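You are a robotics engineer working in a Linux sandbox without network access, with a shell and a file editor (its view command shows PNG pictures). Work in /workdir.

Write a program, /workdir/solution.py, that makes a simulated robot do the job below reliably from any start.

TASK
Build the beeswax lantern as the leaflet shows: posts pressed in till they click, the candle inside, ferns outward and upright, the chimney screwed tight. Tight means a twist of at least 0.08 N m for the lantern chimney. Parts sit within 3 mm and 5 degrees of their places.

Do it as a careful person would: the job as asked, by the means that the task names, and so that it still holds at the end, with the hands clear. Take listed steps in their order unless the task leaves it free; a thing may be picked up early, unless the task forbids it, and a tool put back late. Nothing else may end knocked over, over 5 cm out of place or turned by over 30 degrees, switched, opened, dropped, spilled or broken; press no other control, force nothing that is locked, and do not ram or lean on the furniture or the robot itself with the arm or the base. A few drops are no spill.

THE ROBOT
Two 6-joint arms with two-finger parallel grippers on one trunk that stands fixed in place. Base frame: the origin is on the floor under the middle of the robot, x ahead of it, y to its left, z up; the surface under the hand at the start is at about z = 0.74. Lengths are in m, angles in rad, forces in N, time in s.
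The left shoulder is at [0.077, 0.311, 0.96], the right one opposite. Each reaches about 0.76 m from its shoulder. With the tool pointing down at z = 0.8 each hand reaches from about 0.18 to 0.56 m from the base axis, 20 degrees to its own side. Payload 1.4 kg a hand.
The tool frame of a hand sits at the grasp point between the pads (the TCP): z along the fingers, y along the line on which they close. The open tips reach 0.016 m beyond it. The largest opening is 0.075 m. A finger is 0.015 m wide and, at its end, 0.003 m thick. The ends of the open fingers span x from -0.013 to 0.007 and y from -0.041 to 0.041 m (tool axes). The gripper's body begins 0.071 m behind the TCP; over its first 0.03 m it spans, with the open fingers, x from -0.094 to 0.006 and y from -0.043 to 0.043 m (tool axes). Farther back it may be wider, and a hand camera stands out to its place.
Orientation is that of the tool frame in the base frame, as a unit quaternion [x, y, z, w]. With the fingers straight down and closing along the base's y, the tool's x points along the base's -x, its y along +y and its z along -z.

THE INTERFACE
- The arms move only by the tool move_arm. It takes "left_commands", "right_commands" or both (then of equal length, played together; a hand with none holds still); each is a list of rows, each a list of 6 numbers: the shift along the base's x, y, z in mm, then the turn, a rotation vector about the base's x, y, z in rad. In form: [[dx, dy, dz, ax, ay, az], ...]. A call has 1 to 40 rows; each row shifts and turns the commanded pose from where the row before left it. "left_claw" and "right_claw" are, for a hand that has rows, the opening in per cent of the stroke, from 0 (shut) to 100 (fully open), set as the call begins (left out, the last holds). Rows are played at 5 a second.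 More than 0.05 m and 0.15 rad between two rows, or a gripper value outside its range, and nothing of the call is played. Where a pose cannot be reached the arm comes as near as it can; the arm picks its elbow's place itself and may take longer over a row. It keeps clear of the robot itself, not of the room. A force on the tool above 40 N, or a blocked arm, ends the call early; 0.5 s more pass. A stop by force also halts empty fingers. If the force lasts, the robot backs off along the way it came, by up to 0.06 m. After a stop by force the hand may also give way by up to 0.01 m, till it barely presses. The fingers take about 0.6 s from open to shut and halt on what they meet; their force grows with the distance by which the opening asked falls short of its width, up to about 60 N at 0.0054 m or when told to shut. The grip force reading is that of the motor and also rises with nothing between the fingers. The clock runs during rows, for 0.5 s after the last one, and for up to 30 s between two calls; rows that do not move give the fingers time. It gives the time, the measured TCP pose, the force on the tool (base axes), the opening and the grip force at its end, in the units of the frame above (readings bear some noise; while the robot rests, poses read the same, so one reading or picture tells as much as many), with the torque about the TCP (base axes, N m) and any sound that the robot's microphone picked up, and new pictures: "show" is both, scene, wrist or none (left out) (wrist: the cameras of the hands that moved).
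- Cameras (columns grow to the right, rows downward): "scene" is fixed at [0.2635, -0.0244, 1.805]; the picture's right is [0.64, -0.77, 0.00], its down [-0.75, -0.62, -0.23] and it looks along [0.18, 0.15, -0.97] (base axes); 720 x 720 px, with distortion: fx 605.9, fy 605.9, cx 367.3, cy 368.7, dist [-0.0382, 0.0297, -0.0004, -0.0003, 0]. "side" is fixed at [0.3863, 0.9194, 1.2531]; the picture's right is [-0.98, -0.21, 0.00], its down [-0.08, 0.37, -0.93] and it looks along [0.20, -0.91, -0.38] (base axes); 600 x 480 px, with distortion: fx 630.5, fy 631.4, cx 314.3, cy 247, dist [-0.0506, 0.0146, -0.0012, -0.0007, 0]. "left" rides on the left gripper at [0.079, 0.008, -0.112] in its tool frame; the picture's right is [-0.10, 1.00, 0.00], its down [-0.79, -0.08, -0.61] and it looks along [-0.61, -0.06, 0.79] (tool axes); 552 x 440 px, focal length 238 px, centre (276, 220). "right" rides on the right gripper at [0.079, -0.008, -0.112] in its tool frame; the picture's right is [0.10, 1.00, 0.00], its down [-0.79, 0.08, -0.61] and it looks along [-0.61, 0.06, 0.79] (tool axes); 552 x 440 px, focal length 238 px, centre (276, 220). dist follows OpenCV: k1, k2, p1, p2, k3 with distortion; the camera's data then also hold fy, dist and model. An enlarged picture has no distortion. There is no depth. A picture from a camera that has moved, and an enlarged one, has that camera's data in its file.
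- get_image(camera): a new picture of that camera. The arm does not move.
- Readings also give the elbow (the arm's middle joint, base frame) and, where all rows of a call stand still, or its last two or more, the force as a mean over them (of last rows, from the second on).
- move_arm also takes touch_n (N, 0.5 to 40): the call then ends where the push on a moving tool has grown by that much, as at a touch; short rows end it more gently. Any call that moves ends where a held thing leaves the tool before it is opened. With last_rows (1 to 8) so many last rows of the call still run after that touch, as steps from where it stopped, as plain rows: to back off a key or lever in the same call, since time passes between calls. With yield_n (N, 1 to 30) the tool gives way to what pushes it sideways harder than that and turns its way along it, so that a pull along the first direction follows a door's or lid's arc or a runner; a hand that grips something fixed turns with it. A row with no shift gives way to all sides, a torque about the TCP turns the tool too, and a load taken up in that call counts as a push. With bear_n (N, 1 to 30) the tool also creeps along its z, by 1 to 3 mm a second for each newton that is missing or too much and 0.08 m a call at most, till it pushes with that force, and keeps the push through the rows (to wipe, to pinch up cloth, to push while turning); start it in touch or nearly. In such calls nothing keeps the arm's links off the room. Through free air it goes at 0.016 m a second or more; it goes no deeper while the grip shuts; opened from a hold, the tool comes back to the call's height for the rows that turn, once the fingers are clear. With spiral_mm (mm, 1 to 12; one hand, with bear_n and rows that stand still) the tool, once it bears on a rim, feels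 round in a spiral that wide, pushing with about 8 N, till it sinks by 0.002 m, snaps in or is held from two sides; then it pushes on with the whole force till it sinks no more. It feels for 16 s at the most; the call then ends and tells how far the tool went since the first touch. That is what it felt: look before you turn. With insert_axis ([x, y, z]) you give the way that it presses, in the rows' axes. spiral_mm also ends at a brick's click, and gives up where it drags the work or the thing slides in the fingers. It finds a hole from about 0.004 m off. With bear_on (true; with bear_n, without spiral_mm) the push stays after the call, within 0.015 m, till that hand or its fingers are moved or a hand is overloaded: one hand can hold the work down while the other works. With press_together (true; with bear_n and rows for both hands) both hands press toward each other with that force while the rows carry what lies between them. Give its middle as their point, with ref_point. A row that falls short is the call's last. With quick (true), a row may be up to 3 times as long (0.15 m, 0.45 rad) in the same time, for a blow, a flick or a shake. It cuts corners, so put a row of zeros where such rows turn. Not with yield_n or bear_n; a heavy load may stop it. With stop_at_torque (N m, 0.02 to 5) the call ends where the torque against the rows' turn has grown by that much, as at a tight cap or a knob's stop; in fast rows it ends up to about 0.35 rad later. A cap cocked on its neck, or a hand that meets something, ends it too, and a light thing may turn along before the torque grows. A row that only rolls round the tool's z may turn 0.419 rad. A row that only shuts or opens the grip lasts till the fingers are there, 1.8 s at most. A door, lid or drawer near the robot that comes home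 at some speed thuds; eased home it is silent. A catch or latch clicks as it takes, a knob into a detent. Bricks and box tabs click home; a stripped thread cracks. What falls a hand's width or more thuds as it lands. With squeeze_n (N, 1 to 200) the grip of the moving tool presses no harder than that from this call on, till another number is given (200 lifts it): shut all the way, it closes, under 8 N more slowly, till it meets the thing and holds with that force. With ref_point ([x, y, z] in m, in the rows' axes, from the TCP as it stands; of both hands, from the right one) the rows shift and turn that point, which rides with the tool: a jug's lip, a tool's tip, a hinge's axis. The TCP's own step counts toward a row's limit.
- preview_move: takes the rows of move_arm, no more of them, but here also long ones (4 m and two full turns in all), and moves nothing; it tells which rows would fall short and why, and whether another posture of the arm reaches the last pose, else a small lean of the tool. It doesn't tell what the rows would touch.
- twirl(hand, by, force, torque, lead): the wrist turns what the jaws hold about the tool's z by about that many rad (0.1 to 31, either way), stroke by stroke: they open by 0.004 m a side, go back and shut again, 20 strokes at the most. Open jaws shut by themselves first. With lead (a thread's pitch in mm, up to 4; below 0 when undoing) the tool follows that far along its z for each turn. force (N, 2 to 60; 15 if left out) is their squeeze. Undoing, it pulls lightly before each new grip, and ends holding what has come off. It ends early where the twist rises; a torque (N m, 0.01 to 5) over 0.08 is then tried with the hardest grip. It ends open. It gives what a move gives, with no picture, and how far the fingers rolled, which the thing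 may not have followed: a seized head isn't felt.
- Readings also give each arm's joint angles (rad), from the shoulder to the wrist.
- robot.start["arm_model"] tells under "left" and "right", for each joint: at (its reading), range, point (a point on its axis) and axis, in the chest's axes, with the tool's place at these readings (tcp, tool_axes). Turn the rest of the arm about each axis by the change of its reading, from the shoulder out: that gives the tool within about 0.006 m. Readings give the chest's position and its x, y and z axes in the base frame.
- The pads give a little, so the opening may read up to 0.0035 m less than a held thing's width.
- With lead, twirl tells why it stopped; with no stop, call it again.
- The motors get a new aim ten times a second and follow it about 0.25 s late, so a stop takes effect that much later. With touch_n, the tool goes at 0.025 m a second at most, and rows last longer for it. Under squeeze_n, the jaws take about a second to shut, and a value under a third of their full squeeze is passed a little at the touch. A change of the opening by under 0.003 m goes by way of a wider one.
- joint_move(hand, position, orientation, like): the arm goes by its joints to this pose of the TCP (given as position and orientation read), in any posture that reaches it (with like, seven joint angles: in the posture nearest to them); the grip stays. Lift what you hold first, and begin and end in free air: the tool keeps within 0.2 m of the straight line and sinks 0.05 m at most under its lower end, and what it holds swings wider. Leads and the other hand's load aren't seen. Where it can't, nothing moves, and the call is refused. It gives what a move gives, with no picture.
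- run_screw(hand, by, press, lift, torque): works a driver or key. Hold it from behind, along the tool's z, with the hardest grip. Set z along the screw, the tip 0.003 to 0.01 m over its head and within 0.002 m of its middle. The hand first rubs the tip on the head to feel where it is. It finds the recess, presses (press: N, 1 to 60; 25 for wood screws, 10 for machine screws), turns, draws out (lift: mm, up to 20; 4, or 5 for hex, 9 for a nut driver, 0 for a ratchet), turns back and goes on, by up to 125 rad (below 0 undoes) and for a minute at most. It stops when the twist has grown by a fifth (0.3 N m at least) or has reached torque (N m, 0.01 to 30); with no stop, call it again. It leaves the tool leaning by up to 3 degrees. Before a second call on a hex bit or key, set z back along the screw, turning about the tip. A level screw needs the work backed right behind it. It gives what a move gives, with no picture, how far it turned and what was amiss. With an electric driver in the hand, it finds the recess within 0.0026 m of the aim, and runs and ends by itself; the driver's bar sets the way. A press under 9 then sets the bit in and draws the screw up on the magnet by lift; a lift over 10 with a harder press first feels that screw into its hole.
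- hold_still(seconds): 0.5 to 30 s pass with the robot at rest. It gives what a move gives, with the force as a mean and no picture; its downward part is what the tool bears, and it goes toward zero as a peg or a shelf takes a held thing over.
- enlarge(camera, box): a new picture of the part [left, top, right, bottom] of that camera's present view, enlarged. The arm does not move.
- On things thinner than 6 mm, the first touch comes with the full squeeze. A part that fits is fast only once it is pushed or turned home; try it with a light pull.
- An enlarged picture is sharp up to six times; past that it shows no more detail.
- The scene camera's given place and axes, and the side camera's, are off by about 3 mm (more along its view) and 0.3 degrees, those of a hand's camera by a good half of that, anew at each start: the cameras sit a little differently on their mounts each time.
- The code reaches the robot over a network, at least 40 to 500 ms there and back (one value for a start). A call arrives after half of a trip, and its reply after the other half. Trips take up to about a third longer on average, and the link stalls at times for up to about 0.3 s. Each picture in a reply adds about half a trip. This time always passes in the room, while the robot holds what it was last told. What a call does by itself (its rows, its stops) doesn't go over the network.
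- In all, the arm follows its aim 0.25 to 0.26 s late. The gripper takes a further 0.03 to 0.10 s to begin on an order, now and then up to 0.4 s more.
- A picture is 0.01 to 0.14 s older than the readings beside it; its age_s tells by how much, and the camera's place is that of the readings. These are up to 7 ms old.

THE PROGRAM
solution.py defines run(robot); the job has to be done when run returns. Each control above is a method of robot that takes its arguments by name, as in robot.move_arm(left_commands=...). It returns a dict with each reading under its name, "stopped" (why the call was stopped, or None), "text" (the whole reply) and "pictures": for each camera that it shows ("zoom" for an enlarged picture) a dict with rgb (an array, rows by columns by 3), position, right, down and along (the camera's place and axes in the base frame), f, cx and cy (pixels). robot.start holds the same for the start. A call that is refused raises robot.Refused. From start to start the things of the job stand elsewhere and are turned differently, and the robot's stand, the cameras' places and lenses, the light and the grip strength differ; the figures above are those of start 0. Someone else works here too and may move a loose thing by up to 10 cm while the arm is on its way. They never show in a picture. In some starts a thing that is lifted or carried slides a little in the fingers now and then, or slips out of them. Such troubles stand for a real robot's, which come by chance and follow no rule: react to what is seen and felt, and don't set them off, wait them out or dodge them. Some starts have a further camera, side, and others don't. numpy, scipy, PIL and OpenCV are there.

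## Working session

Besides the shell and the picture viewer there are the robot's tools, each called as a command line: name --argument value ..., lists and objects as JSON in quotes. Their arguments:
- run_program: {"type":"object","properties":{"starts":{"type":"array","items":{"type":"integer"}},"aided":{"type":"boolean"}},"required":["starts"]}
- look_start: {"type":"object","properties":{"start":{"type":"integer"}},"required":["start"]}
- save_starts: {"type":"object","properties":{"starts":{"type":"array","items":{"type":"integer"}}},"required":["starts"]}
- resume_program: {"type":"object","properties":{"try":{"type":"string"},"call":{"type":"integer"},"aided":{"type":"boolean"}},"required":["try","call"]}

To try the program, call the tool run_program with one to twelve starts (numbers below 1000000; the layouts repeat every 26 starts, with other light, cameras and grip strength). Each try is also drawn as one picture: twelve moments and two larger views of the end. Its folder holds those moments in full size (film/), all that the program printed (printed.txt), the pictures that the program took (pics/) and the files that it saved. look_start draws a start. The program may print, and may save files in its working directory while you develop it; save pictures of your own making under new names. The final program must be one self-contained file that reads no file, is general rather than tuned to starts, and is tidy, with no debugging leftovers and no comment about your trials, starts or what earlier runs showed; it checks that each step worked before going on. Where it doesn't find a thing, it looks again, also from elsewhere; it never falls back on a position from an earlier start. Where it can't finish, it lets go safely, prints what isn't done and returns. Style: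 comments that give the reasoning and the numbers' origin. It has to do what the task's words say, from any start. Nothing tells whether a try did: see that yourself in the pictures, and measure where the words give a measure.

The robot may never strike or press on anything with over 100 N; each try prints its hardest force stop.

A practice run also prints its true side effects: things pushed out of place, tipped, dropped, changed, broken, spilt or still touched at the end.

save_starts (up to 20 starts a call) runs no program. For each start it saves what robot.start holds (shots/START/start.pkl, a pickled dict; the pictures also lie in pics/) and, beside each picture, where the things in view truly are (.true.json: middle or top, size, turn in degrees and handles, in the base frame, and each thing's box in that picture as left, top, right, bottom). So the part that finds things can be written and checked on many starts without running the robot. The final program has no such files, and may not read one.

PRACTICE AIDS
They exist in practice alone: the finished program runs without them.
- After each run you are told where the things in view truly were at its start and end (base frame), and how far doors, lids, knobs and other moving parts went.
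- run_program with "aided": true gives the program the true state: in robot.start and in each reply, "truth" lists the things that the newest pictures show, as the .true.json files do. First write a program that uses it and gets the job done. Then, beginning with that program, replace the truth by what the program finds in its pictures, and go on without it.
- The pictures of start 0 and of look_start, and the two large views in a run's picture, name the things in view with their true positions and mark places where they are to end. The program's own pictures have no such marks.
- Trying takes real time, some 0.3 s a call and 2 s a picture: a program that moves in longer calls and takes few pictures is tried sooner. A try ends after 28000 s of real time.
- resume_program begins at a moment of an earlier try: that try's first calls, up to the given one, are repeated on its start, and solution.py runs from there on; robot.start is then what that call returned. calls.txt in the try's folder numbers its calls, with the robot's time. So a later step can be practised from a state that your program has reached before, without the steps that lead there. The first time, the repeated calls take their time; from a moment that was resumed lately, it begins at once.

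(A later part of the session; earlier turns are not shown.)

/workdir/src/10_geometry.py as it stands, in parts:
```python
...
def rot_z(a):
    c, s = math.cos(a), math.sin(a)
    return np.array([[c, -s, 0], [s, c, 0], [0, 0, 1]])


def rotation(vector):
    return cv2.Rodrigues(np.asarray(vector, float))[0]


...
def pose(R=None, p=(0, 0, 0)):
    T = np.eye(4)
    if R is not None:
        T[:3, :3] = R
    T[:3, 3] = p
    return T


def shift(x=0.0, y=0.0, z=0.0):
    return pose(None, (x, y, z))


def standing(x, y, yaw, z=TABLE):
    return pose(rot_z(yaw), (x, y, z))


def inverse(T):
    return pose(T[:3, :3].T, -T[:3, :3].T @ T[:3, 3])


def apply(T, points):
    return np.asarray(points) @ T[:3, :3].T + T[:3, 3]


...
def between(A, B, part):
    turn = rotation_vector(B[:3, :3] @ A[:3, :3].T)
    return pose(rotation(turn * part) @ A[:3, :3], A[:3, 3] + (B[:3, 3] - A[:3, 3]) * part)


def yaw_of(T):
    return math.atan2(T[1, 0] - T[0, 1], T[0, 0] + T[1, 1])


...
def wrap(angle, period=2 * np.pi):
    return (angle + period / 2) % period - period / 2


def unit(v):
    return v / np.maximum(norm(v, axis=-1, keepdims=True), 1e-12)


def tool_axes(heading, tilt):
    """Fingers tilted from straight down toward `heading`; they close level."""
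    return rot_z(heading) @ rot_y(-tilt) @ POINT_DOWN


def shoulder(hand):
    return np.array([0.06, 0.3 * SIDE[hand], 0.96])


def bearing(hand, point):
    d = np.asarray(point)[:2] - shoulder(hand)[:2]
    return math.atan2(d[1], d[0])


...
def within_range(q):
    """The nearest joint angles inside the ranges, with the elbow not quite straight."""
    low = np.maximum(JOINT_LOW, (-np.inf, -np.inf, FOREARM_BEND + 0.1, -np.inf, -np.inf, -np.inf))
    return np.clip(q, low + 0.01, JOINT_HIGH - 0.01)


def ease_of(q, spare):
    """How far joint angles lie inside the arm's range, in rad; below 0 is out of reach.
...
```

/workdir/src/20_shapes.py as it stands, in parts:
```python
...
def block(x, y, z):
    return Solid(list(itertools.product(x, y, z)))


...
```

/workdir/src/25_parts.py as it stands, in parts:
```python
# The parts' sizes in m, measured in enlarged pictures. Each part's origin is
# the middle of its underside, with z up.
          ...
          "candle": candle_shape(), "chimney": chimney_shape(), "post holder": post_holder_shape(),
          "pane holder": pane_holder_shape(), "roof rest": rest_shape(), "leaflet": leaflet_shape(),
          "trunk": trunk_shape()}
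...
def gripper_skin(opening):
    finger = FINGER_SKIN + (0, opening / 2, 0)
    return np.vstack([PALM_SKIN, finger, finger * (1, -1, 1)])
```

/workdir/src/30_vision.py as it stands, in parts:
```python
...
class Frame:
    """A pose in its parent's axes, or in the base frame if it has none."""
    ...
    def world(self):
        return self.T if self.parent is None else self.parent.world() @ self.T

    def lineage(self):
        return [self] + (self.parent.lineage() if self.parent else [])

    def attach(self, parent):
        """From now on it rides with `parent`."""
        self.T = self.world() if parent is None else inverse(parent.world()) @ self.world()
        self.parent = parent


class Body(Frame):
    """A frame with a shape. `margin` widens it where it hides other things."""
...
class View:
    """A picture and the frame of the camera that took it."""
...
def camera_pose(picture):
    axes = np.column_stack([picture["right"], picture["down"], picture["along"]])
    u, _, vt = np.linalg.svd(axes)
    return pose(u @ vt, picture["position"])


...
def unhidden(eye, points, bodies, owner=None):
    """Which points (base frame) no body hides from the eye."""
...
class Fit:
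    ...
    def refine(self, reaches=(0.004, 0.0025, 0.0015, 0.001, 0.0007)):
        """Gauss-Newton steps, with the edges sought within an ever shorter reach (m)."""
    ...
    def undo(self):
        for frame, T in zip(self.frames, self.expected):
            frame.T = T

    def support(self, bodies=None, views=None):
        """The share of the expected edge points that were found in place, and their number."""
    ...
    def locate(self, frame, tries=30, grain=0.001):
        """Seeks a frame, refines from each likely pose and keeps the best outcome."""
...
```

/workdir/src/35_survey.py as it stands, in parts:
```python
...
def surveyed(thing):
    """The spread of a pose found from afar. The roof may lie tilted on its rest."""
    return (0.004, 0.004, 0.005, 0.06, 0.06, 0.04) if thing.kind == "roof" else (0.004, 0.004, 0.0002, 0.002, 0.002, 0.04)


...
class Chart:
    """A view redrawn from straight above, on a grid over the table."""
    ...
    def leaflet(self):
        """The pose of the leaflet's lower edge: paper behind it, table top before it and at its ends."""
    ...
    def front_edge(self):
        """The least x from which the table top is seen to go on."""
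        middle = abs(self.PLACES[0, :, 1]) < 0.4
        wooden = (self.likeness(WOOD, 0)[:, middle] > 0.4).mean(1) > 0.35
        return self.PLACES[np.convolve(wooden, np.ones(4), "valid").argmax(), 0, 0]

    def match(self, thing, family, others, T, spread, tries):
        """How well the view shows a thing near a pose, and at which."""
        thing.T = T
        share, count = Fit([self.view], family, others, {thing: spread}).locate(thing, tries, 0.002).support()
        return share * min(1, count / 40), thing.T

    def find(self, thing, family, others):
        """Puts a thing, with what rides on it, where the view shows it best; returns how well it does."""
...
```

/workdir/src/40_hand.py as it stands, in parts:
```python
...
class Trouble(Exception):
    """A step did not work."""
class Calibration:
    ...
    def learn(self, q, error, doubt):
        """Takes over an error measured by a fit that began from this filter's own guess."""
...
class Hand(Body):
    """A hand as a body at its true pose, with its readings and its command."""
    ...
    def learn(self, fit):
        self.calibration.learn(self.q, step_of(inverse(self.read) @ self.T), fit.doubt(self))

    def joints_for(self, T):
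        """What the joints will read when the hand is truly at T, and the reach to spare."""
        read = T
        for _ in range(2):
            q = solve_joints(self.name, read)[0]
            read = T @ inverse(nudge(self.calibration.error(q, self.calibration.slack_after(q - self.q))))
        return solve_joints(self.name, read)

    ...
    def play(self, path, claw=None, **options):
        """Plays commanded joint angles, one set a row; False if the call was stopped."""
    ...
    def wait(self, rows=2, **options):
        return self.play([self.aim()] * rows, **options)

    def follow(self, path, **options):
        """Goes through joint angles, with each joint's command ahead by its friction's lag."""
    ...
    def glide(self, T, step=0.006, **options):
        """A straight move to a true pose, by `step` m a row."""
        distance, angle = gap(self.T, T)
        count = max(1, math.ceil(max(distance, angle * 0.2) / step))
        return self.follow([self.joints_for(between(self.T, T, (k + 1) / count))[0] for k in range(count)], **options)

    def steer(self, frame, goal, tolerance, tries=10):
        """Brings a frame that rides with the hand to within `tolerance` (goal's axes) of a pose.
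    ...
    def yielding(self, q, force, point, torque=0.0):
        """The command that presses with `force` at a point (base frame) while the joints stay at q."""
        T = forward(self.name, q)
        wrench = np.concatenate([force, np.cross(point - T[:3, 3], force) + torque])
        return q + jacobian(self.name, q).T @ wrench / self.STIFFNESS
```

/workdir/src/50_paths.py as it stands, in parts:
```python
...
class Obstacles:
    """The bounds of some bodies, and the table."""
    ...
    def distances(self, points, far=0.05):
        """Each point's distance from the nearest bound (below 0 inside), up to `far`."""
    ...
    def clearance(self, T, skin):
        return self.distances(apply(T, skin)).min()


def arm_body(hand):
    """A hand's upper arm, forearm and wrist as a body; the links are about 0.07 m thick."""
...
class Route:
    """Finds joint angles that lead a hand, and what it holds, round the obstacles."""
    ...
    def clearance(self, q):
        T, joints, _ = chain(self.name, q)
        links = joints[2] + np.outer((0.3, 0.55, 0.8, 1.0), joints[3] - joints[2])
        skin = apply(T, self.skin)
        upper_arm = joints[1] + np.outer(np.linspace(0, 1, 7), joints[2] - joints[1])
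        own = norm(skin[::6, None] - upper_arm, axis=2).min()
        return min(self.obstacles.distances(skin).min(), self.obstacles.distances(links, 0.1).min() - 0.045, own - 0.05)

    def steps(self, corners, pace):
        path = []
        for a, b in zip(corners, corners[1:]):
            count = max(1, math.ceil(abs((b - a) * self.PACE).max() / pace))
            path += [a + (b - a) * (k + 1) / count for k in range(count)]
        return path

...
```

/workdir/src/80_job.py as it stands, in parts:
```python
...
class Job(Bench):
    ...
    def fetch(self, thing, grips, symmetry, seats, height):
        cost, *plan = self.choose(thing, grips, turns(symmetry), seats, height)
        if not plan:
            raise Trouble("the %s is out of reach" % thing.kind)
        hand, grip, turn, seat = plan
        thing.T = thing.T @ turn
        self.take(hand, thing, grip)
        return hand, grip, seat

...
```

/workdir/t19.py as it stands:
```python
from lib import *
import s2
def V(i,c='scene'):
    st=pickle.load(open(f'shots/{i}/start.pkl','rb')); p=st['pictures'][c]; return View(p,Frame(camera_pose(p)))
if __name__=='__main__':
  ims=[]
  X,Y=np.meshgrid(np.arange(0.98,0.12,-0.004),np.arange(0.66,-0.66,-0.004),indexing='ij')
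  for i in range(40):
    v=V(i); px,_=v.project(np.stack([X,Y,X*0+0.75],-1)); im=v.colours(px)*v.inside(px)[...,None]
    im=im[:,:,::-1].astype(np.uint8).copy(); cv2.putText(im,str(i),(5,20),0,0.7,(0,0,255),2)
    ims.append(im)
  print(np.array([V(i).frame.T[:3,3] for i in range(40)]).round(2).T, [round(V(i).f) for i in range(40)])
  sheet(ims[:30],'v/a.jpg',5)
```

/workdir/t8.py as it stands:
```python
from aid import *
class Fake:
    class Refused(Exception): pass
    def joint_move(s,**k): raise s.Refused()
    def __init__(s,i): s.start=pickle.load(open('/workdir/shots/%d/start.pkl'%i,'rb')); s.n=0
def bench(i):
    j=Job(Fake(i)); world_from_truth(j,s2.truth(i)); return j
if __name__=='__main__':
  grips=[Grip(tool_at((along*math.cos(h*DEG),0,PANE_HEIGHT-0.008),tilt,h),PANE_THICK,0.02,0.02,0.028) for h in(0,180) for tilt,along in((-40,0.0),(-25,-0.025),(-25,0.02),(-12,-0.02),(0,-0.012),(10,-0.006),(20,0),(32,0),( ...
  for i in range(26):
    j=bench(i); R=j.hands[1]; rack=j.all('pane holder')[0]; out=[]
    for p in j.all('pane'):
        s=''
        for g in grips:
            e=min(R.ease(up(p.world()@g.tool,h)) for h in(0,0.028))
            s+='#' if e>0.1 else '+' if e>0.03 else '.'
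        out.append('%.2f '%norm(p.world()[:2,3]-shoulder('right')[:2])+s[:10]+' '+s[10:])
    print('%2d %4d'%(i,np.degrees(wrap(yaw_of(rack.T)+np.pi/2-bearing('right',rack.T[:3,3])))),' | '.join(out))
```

```bash
cd /workdir; cp -r src old/src_v2; cat > src/70_work.py <<'E'
# ---------------------------------------------------------------------------
# Handling things
# ---------------------------------------------------------------------------
# How well a pose is known, as standard deviations of shifts (m) and turns (rad).
RESTING = (0.001, 0.001, 0.0002, 0.002, 0.002, 0.01)        # a thing on the table, seen before
NUDGED = (0.012, 0.012, 0.0005, 0.004, 0.004, 0.1)          # one that may have been pushed
IN_SLOT = (0.0015, 0.0005, 0.0003, 0.015, 0.005, 0.008)     # a part in its holder
IN_HAND = (0.003, 0.001, 0.004, 0.003, 0.025, 0.003)        # a gripped part (tool axes), which may slide along the pads
GRASP_TOLERANCE = (0.001, 0.001, 0.001, 0.02, 0.02, 0.02)
FOUND = 0.4         # the share of a thing's edges that a picture must show; a true match has 0.6 to 0.95
DOWN = -UPRIGHT


def up(T, height):
    return shift(z=height) @ T


def corners_of(body):
    signs = np.array(list(itertools.product((-1, 1), repeat=3)))
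    return np.vstack([apply(body.world() @ B, half * signs) for B, half in body.shape.bounds])


def turns(count):
    return [pose(rot_z(2 * np.pi * k / count)) for k in range(count)]


def cheapest(options):
    """Of tuples that begin with a cost, the one with the least."""
    return min(options, key=lambda option: option[0], default=(np.inf,))


def between_pads(part, across=IN_HAND[1]):
    """Lays a held part's y along the tool's, as the pads do, and gives the spread of its pose."""
    y = part.T[:3, 1] * np.sign(part.T[1, 1])
    part.T = pose(rotation(np.cross(y, (0, 1, 0)))) @ part.T
    back = part.T[:3, :3].T
    carry = np.block([[back, back @ np.cross(np.eye(3), part.T[:3, 3]).T], [np.zeros((3, 3)), back]])
    return carry @ np.diag(np.square([IN_HAND[0], across, *IN_HAND[2:]])) @ carry.T


def tool_at(point, tilt, heading=0.0, pad=(0, 0, 0)):
    """The tool's pose that brings `pad` (tool axes) to a point; angles in degrees."""
    R = tool_axes(heading * DEG, tilt * DEG)
    return pose(R, point - R @ pad)


class Grip:
    """A way to hold a part: the tool's pose in the part's axes, and what goes with it.

    `dip` is how far the hand comes straight down onto the grip, `rise` how far it
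    then lifts, and `cost` how much less this grip is liked than the best one.
    """

    def __init__(self, tool, width, opening, dip, rise, cost=0.0):
        self.tool, self.width, self.opening = tool, width, opening
        self.dip, self.rise, self.cost = dip, rise, cost
        self.release = min(opening, width + 0.009)


class Bench:
    """The two hands and the things on the table; seeing them, and moving among them."""

    def __init__(self, robot):
        self.robot = robot
        self.hands = [Hand(robot, name) for name in SIDE]
        self.things = [Body("trunk", np.eye(4))]
        self.front_edge = None
        self.lookout = None

    def other(self, hand):
        return self.hands[hand is self.hands[0]]

    def nearest_hand(self, thing):
        return min(self.hands, key=lambda hand: norm(shoulder(hand.name) - thing.world()[:3, 3]))

    def all(self, kind):
        return [thing for thing in self.things if thing.kind == kind]

    def family(self, body):
        """A body with all that rides on it."""
        return [thing for thing in self.things if body in thing.lineage()]

    def apart_from(self, *frames):
        return [thing for thing in self.things if not set(frames) & set(thing.lineage())]

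    def limbs(self):
        return self.hands + [arm_body(hand) for hand in self.hands]

    def screens(self):
        return self.things + self.limbs()

    def park(self, hand, swing=65):
        """Off to its side, where the arm hides nothing from the scene camera."""
        s, self.lookout = SIDE[hand.name], None
        T = shift(*shoulder(hand.name)) @ pose(rot_z(s * swing * DEG)) @ pose(tool_axes(0, 10 * DEG), (0.25, 0, 0.06))
        if gap(hand.T, T)[0] > 0.04:
            self.travel(hand, T)

    def travel(self, hand, T, claw=None):
        """Through free air to a true pose."""
        skin = gripper_skin(max(hand.opening, claw or 0))
        if hand.held:
            skin = np.vstack([skin, apply(hand.held.T, hand.held.shape.skin())])
        other = self.other(hand)
        route = Route(hand, Obstacles(self.apart_from(hand) + [other, arm_body(other)]), skin)
        corners = route.find(hand.q, within_range(hand.joints_for(T)[0]))
        if corners is None:
            raise Trouble("no free way for the %s hand" % hand.name)
        # The arm trails its command by a quarter second, so it goes slowly where it is near things.
        path, last, pace = [], hand.q, 0.03
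        for q in route.steps(corners, 0.012):
            if abs((q - last) * Route.PACE).max() > pace:
                path.append(q)
                last, pace = q, np.interp(route.clearance(q), (0.015, 0.05), (0.03, 0.1))
        if not hand.follow(path + corners[-1:], claw=claw):
            raise Trouble("the %s hand was stopped on its way" % hand.name)

    def strain(self, hand, T, heights, skin, obstacles, spare=0.0):
        """How awkward it is to be at these heights above T, the last of them 0; infinite if it can't be done."""
        ease = 1.0
        for height in heights:
            q, reach = hand.joints_for(up(T, height))
            ease = min(ease, ease_of(q, reach))
            if ease < 0.025:
                return np.inf
        room = min(obstacles.clearance(T, skin), apply(T, PALM_SKIN)[:, 2].min() - TABLE,
                   arm_clearance(hand.name, q, obstacles, apply(T, skin))) - spare
        if room < 0.001:
            return np.inf
        return max(0, 1 - ease / 0.3) ** 2 + max(0, 1 - room / 0.012) ** 2 + 0.05 * q[5] ** 2

    def vantage(self, eye, T, points, owner, screens, distance=0.13, facing=0.0, tilts=(30, 45, 60)):
        """Takes a hand to where its camera sees the points, with its TCP `distance` short of T; False if it can't.

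        `facing` is the cosine that the line of sight should have with T's y axis.
        """
        obstacles, skin, best = Obstacles(screens), gripper_skin(FULL_OPENING), (np.inf,)
        for heading, tilt in itertools.product(np.arange(-90, 91, 15), tilts):
            # Beyond the fingertips, a little toward the camera's side, the view is free.
            place = tool_at(T[:3, 3], tilt, bearing(eye.name, T[:3, 3]) / DEG + heading, (0.015, 0, distance))
            cost = self.strain(eye, place, (0,), skin, obstacles, spare=0.025)
            if cost < best[0]:
                lens = (place @ eye.camera.T)[:3, 3]
                cost += 3 * (1 - unhidden(lens, points, screens, owner).mean())
                cost += 8 * max(0, facing - abs(unit(lens - T[:3, 3]) @ T[:3, 1])) ** 2
                best = cheapest([best, (cost, place)])
        if len(best) > 1:
            self.travel(eye, best[1], claw=FULL_OPENING)
        return len(best) > 1

    def overviews(self):
        """Views of the table, each from elsewhere or with the arms elsewhere."""
        cameras = [name for name in ("scene", "side") if name in self.robot.start["pictures"]]
        for swing in (65, 105):
            for hand in self.hands:
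                self.park(hand, swing)
            for name in cameras:
                picture = self.robot.get_image(camera=name)["pictures"][name]
                yield View(picture, Frame(camera_pose(picture)))
        for hand, swing in itertools.product(self.hands, (-30, 20)):
            if not hand.held:
                turn = pose(rot_z(SIDE[hand.name] * swing * DEG), shoulder(hand.name))
                self.travel(hand, turn @ pose(tool_axes(0, 5 * DEG), (0.25, 0, 0.1)), claw=FULL_OPENING)
                yield hand.view()
                self.park(hand)

    def survey(self):
        """Checks that each loose thing is in its place, and seeks those that are not."""
        sought = [thing for thing in self.things if thing.parent is None and thing.kind in CUES]
        for view in self.overviews():
            chart = Chart(view)
            if self.front_edge is None:
                self.front_edge = chart.front_edge()
            if not self.all("leaflet"):
                self.things += [Body("leaflet", T) for T in [chart.leaflet()] if T is not None]
            for search in (False, True):
                for thing in list(sought):
                    family, others, before = self.family(thing), self.apart_from(*sought) + self.limbs(), thing.T
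                    if search:
                        score = chart.find(thing, family, others)
                    else:
                        score = chart.match(thing, family, self.screens(), before, surveyed(thing), 12)[0] - 0.15
                    distance, angle = gap(before, thing.T)
                    # What a hand's camera has measured from close by is finer than this view.
                    if score < FOUND or distance < 0.008 and angle < 0.1:
                        thing.T = before
                    if score >= FOUND:
                        thing.doubt = surveyed(thing)
                        sought.remove(thing)
            # The roof may hide its rest altogether.
            if all(thing.kind == "roof rest" for thing in sought):
                return
        raise Trouble("the %s is nowhere to be seen" % sought[0].kind)

    def look(self, hand, thing):
        """Measures how the hand stands to a thing, and corrects both."""
        root = thing.lineage()[-1]
        views = [hand.view(), hand.view(corners_of(thing))]
        best = (np.inf,)
        for doubt, frame in ((root.doubt, hand), (root.doubt, root), (NUDGED, root)):
            free = {hand: hand.spread(), thing: IN_SLOT, root: doubt}
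            fit = Fit(views, self.family(root), self.screens(), free).locate(frame)
            share = min(fit.support([thing])[0], fit.support()[0])
            if -share < best[0] - 0.08:
                best = (-share, fit, [frame.T for frame in fit.frames])
            fit.undo()
            if share > 0.7:
                break
        _, fit, poses = best
        if -best[0] < FOUND:
            raise Trouble("the %s is not where it was" % thing.kind)
        for frame, T in zip(fit.frames, poses):
            frame.T = T
        hand.learn(fit)
        root.doubt = fit.doubt(root) + np.diag(np.square(RESTING))

    def inspect(self, hand, thing, **how):
        """Takes an empty hand to where it sees a thing, and looks at it."""
        other, points = self.other(hand), apply(thing.world(), thing.shape.points[::3])
        T = pose(thing.world()[:3, :3], corners_of(thing).mean(0))
        if not self.vantage(hand, T, points, thing, self.things + [other, arm_body(other)], **how):
            raise Trouble("there is no place from which to see the %s" % thing.kind)
        self.look(hand, thing)


class Handling(Bench):
    """Taking, carrying, dragging and inserting."""

    def choose(self, thing, grips, seats, height):
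        """The easiest way to carry a thing to a seat, which it enters from `height` above.

        Returns its cost, the hand, the grip, the turn of the thing's axes (one
        that its symmetry allows) to which the grip refers, and the seat.
        """
        obstacles = Obstacles(self.apart_from(thing), table=False)
        symmetry, best = turns(SYMMETRY[thing.kind]), (np.inf,)
        held = thing.parent in self.hands
        for hand, grip in [(thing.parent, thing.parent.grip)] if held else itertools.product(self.hands, grips):
            if grip.cost >= best[0]:
                continue
            skin, heights = gripper_skin(grip.opening), (max(grip.dip, grip.rise), 0)
            pick = (0.0, np.eye(4)) if held else cheapest(
                (self.strain(hand, thing.world() @ turn @ grip.tool, heights, skin, obstacles), turn) for turn in symmetry)
            if pick[0] + grip.cost < best[0]:
                skin = gripper_skin(grip.release)
                place = cheapest((self.strain(hand, seat.world() @ grip.tool, (height, 0), skin, obstacles) + seat.cost, seat)
                                 for seat in seats)
                best = cheapest([best, (pick[0] + place[0] + grip.cost, hand, grip, pick[1], place[-1])])
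        return best

    def reach_for(self, hand, thing, grip):
        """Brings the open fingers round a thing, looking from afar and from close by."""
        def grasp(height):
            return up(thing.world() @ grip.tool, height)

        self.park(self.other(hand))
        self.travel(hand, grasp(grip.dip + 0.01) @ shift(z=-0.03), claw=grip.opening)
        self.look(hand, thing)
        hand.glide(grasp(grip.dip))
        self.look(hand, thing)
        hand.steer(hand, grasp(grip.dip), GRASP_TOLERANCE)
        hand.glide(grasp(0), step=0.004)
        hand.steer(hand, grasp(0), GRASP_TOLERANCE, tries=4)

    def pinch(self, hand, thing, grip, squeeze=200):
        hand.wait(6, claw=0, squeeze_n=squeeze)
        # The pads give by up to 3.5 mm.
        if not max(0.0015, grip.width - 0.0045) < hand.opening < grip.width + 0.004:
            self.let_go(hand, grip)
            raise Trouble("the fingers missed the %s" % thing.kind)

    def take(self, hand, thing, grip):
        self.reach_for(hand, thing, grip)
        self.pinch(hand, thing, grip)
        thing.attach(hand)
        # The fingers bring it to their middle.
        thing.T = shift(y=-(thing.T @ grip.tool)[1, 3]) @ thing.T
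        hand.held, hand.grip, hand.span = thing, grip, hand.opening
        hand.glide(up(hand.T, grip.rise), step=0.004)

    def let_go(self, hand, grip, rise=True):
        """Takes the strain off, opens and rises."""
        hand.play([hand.q] * 2)
        for thing in self.things:
            if thing.parent is hand:
                thing.attach(None)
        hand.held = None
        hand.wait(3, claw=grip.release)
        if rise:
            hand.glide(up(hand.T, grip.dip + 0.004), step=0.005)

    def free_spots(self, thing, keep_clear=()):
        """Places on the table where a thing may wait, within easy reach of a hand."""
        obstacles = Obstacles(self.apart_from(thing, *self.all("trunk")) + list(keep_clear), table=False)
        radius, here = abs(thing.shape.points[:, :2]).max(), thing.world()[:3, 3]
        grid = np.array(list(itertools.product(np.arange(max(self.front_edge + radius + 0.03, 0.26), 0.65, 0.02),
                                               np.arange(-0.44, 0.45, 0.02), [TABLE + 0.01])))
        room = obstacles.distances(grid, 0.2) - radius * 1.2
        spots = []
        for name in SIDE:
            costs = (((norm(grid - shoulder(name), axis=1) - 0.5) / 0.1) ** 2 + norm(grid - here, axis=1)
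                     + np.maximum(0, 1 - room / 0.06) ** 2 * 2 + np.where(room < 0.02, np.inf, 0))
            for _ in range(8):
                k = costs.argmin()
                spots += [Seat(standing(*grid[k, :2], bearing(name, grid[k]) + turn), None, costs[k]) for turn in (0, -0.5, 0.5)]
                costs[norm(grid - grid[k], axis=1) < 0.05] = np.inf
        return spots

    def set_aside(self, thing, grips, keep_clear=()):
        """Carries a thing to a free spot from which it is easy to take."""
        cost, *plan = self.choose(thing, grips, self.free_spots(thing, keep_clear), 0.03)
        if cost == np.inf:
            raise Trouble("the %s is out of reach" % thing.kind)
        hand, grip, turn, spot = plan
        if not hand.held:
            thing.T = thing.T @ turn
            self.take(hand, thing, grip)
        self.travel(hand, up(spot.T, 0.03) @ inverse(thing.T))
        # The soft arm takes up the 6 mm by which it aims too low.
        self.lower(hand, spot, 0.004, 0.004)
        self.lower(hand, spot, -0.006)
        self.let_go(hand, grip)
        thing.T, thing.doubt = standing(*thing.T[:2, 3], yaw_of(thing.T)), surveyed(thing)

    def fetch(self, thing, grips, seats, height):
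        """Takes a thing so that it can go to one of the seats; one that is too far for that is first brought nearer."""
        cost, *plan = self.choose(thing, grips, seats, height)
        if cost > AWKWARD and thing.kind in CUES:
            self.set_aside(thing, grips)
            cost, *plan = self.choose(thing, grips, seats, height)
        if cost == np.inf:
            raise Trouble("the %s can't be brought to its place" % thing.kind)
        hand, grip, turn, seat = plan
        if not hand.held:
            thing.T = thing.T @ turn
            self.take(hand, thing, grip)
        return hand, seat

    def drag(self, thing, grips, goal, force, spread):
        """Slides a thing over the table to a pose; the fingers pinch it, or spread in a hollow."""
        obstacles = Obstacles(self.apart_from(thing), table=False)
        way = [between(thing.T, goal, part) for part in (0, 0.5, 1)]
        cost, *plan = cheapest(
            (grip.cost + sum(self.strain(hand, T @ grip.tool, (grip.dip, 0), gripper_skin(0.04), obstacles) for T in way), hand, grip)
            for hand in self.hands for grip in grips)
        if cost == np.inf:
            raise Trouble("the %s can't be drawn nearer" % thing.kind)
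        hand, grip = plan
        self.reach_for(hand, thing, grip)
        if spread:
            hand.glide(up(hand.T, -0.004), step=0.004)
            hand.wait(4, claw=spread, squeeze_n=200)
        else:
            self.pinch(hand, thing, grip)
        thing.attach(hand)
        for _ in range(4):
            start, now = hand.T, thing.world()
            turn = wrap(yaw_of(goal) - yaw_of(now))
            if norm(goal[:2, 3] - now[:2, 3]) < 0.008 and abs(turn) < 5 * DEG:
                break
            end = standing(*goal[:2, 3], turn, 0) @ shift(*-now[:2, 3]) @ start
            way = end[:3, 3] - start[:3, 3]
            count = max(3, math.ceil(max(norm(way) / 0.006, abs(turn) / 0.04)))
            # The friction, at a mean radius of 0.053 m, is shared between sliding and turning.
            drive = np.append(way, 0.053 * turn) / math.hypot(norm(way), 0.053 * turn) * force
            path = []
            for k in range(count + 1):
                T, push = between(start, end, k / count), drive * min(1, (k + 1) / 4)
                path.append(hand.yielding(hand.joints_for(T)[0], push[:3] + DOWN * force * 0.4, T[:3, 3], UPRIGHT * 0.053 * push[3]))
            hand.play(path + path[-1:])
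            force *= 1.2
        self.let_go(hand, grip)
        thing.T, thing.doubt = standing(*thing.T[:2, 3], yaw_of(thing.T)), NUDGED
        hand.glide(up(hand.T, 0.03))
        self.look(hand, thing)

    def sight(self, hand, seat, region):
        """Measures the held part in the hand, and the hand over the seat."""
        part, root = hand.held, seat.lineage()[-1]
        eyes = [eye for eye in (self.lookout, hand) if eye]
        views = {eye: [eye.view(), eye.view(region, 140)] for eye in eyes}
        everything, spread = sum(views.values(), []), between_pads(part)
        joint = Fit(everything, self.family(root) + [part], self.screens(),
                    {part: spread, root: root.doubt, **{eye: eye.spread() for eye in eyes}})
        for eye in eyes:
            fit = Fit(views[eye], self.family(root), self.screens(), {eye: eye.spread(), root: root.doubt}).locate(eye)
            if fit.support()[0] < FOUND:
                joint.undo()
                raise Trouble("the %s is not where it was" % root.kind)
        fit = Fit(views[hand], [part], self.screens(), {part: spread}).locate(part)
        if self.lookout:
            # The hand's own camera has fixed it across the pads; the lookout sees it along them.
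            fit = Fit(everything[::-1][2:] + views[hand], [part], self.screens(), {part: between_pads(part, 0.0002)}).locate(part)
        if fit.support()[0] < FOUND:
            joint.undo()
            raise Trouble("the %s has moved in the fingers" % part.kind)
        joint.refine((0.001, 0.0007))
        for eye in eyes:
            eye.learn(joint)
        root.doubt = RESTING

    def insert(self, hand, seat, mouth, tolerance, clear=0.028):
        """Brings the held part over its seat, whose mouth is `mouth` up, and pecks till it sinks in.

        The joints land up to a millimetre off at random, so the first pecks all aim
        at the measured place; later ones feel round it.
        """
        part, entrance = hand.held, up(seat.world(), mouth)
        half = abs(part.shape.points[:, :2]).max(0) + 0.008
        region = np.array([(*(half * corner), z) for corner in CORNERS for z in (-0.008, 0.025)])
        self.travel(hand, up(entrance, clear) @ inverse(part.T))
        lowered = Body("hand", seat.world() @ inverse(part.T), shape=hand.shape)
        eye, foot = self.other(hand), apply(up(entrance, 0.005), part.shape.points[::3])
        screens = self.apart_from(part) + [hand, lowered, arm_body(hand)]
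        self.lookout = eye if self.vantage(eye, entrance, foot, None, screens, facing=0.75) else None
        self.sight(hand, seat, apply(entrance, region))
        self.lower(hand, seat, mouth + 0.012, 0.006)
        around = [(0, 0)] * 4 + [(2, 0), (-2, 0), (0, 1.5), (0, -1.5), (0, 0), (0, 0), (3.5, 0), (-3.5, 0), (0, 2.5), (0, -2.5)]
        rim = 0.0
        for attempt, offset in enumerate(around + around[2:]):
            def aim(z):
                return up(seat.world(), mouth + z) @ shift(*np.multiply(offset, tolerance[:2]))

            if attempt % 4 == 0 or abs(rim) > 0.0018:
                hand.steer(part, aim(0.005 + max(rim, 0)), np.multiply(tolerance, 2), tries=4)
                self.sight(hand, seat, apply(aim(0), region))
            hand.steer(part, aim(0.002), tolerance, tries=6)
            hand.steer(part, aim(-0.005), tolerance, tries=1)
            rim = self.above(hand, seat) - mouth
            if rim < -0.0025:
                return
        self.lower(hand, seat, mouth + clear, 0.006)
        raise Trouble("the %s does not go in" % part.kind)

    def above(self, hand, seat):
        """How high the held part is above its seat."""
        return (inverse(seat.world()) @ hand.held.world())[2, 3]

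    def lower(self, hand, seat, height, step=0.002):
        hand.glide(up(seat.world(), height) @ inverse(hand.held.T), step=step)

    def press(self, hand, seat, newtons):
        """Presses the held part down on its seat (pulls, if below 0); True if it clicked."""
        q = hand.joints_for(seat.world() @ inverse(hand.held.T))[0]
        hand.play([hand.yielding(q, DOWN * newtons, hand.T[:3, 3])] * 3)
        return "snap" in hand.reply["text"]

    def leave(self, hand, seat):
        """Lets go of a part in its seat, and returns how high above the seat it is then seen."""
        part = hand.held
        self.let_go(hand, hand.grip)
        part.T, part.parent = seat.T, seat.parent
        return self.gauge(self.lookout or hand, part, seat)

    def gauge(self, eye, part, seat):
        """How high a part stands above its seat, as a hand's camera sees it."""
        root = seat.lineage()[-1]
        views = [eye.view(), eye.view(corners_of(part))]
        free = {eye: eye.spread(), root: RESTING, part: (0.0005, 0.0005, 0.004, 0.01, 0.01, 0.01)}
        fit = Fit(views, self.family(root), self.screens(), free).locate(part)
        if fit.support([part])[0] < FOUND:
            fit.undo()
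            raise Trouble("the %s is not in its place" % part.kind)
        return (inverse(seat.T) @ part.T)[2, 3]
E
cat v/o1.txt v/o2.txt
```

```text
 0 e0.18 |ba 0.79 2 0|ro 0.84 3 0|ca 0.80 2 0|pa 0.89 **42 0|ch 0.71 3 0|po 0.24 **802 90|ro 0.81 2 0 27s
 1 e0.19 |ba 0.93 8 0|ro 0.76 5 0|ca 0.79 8 0|pa 0.81 8 0|ch 0.67 7 0|po 0.43 **1016 8|ro 0.87 5 0 53s
 2 e0.16 |ba 0.92 12 0|ro 0.83 14 0|ca 0.98 12 0|pa 0.83 12 1|ch 0.69 11 0|po 0.25 **230 33|ro 0.39 **175 67 31s
 3 e0.18 |ba 0.81 9 0|ro 0.44 **272 13|ca 0.79 6 0|pa 0.86 8 0|ch 0.65 10 0|po 0.16 **267 30|ro 0.42 **245 89 35s
 4 e0.16 |ba 0.89 9 0|ro 0.79 7 0|ca 0.66 9 0|pa 0.84 10 0|ch 0.69 8 0|po 0.32 **566 4|ro 0.96 7 0 32s
 5 e0.18 |ba 0.93 6 1|ro 0.82 5 1|ca 0.78 7 0|pa 0.82 7 0|ch 0.58 3 0|po 0.25 **257 33|ro 0.37 **366 68 43s
 6 e0.19 |ba 0.87 10 0|ro 0.87 7 0|ca 0.81 13 0|pa 0.79 13 1|ch 0.72 12 0|po 0.27 **267 30|ro 0.87 ? 33s
30 e0.16 |ba 0.92 9 0|ro 0.85 8 0|ca 0.79 9 0|pa 0.85 9 0|ch 0.66 9 0|po 0.30 **175 6|ro 0.97 9 0 31s
31 e0.17 |ba 0.96 5 0|ro 0.83 6 1|ca 0.81 5 0|pa 0.75 8 0|ch 0.59 4 0|po 0.23 **203 7|ro 0.32 **271 64 43s
32 e0.19 |ba 0.82 10 0|ro 0.89 9 0|ca 0.00 **519 0|pa 0.73 10 0|ch 0.60 11 0|po 0.29 **239 7|ro 0.84 ? 37s
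33 e0.16 |ba 0.82 2 0|ro 0.83 1 0|ca 0.76 5 0|pa 0.88 3 0|ch 0.67 3 0|po 0.39 **976 42|ro 0.57 **138 43 32s
34 e0.19 |ba 0.91 9 1|ro 0.85 9 0|ca 0.81 11 0|pa 0.88 9 1|ch 0.71 6 0|po 0.29 **199 29|ro 0.49 ? 31s
35 e0.16 |ba 0.95 11 0|ro 0.93 13 0|ca 0.80 12 0|pa 0.85 9 0|ch 0.74 14 0|po 0.34 **441 42|ro 0.94 12 0 37s
36 e0.16 |ba 0.89 6 0|ro 0.80 5 0|ca 0.87 6 0|pa 0.80 6 1|ch 0.68 8 0|po 0.36 **388 38|ro 0.49 **217 73 33s
```

```bash
cd /workdir; pkill -f t22.py; ls; wc -l src/*
```

```text
__pycache__
aid.py
dev.py
dims.py
ed.py
exp.py
jl.py
k0.py
kin.py
lib.py
old
peek.sh
pics
runs
s2.py
shots
solution.py
src
start0
sumry.py
sumry.txt
t1.py
t10.py
t11.py
t12.py
t13.py
t14.py
t15.py
t16.py
t17.py
t18.py
t19.py
t2.py
t20.py
t21.py
t22.py
t23.py
t3.py
t4.py
t5.py
t6.py
t7.py
t8.py
t9.py
v
   12 src/00_head.py
  177 src/10_geometry.py
  127 src/20_shapes.py
  176 src/25_parts.py
  324 src/30_vision.py
  119 src/35_survey.py
  232 src/40_hand.py
  113 src/50_paths.py
  464 src/70_work.py
  122 src/80_job.py
 1866 total
```

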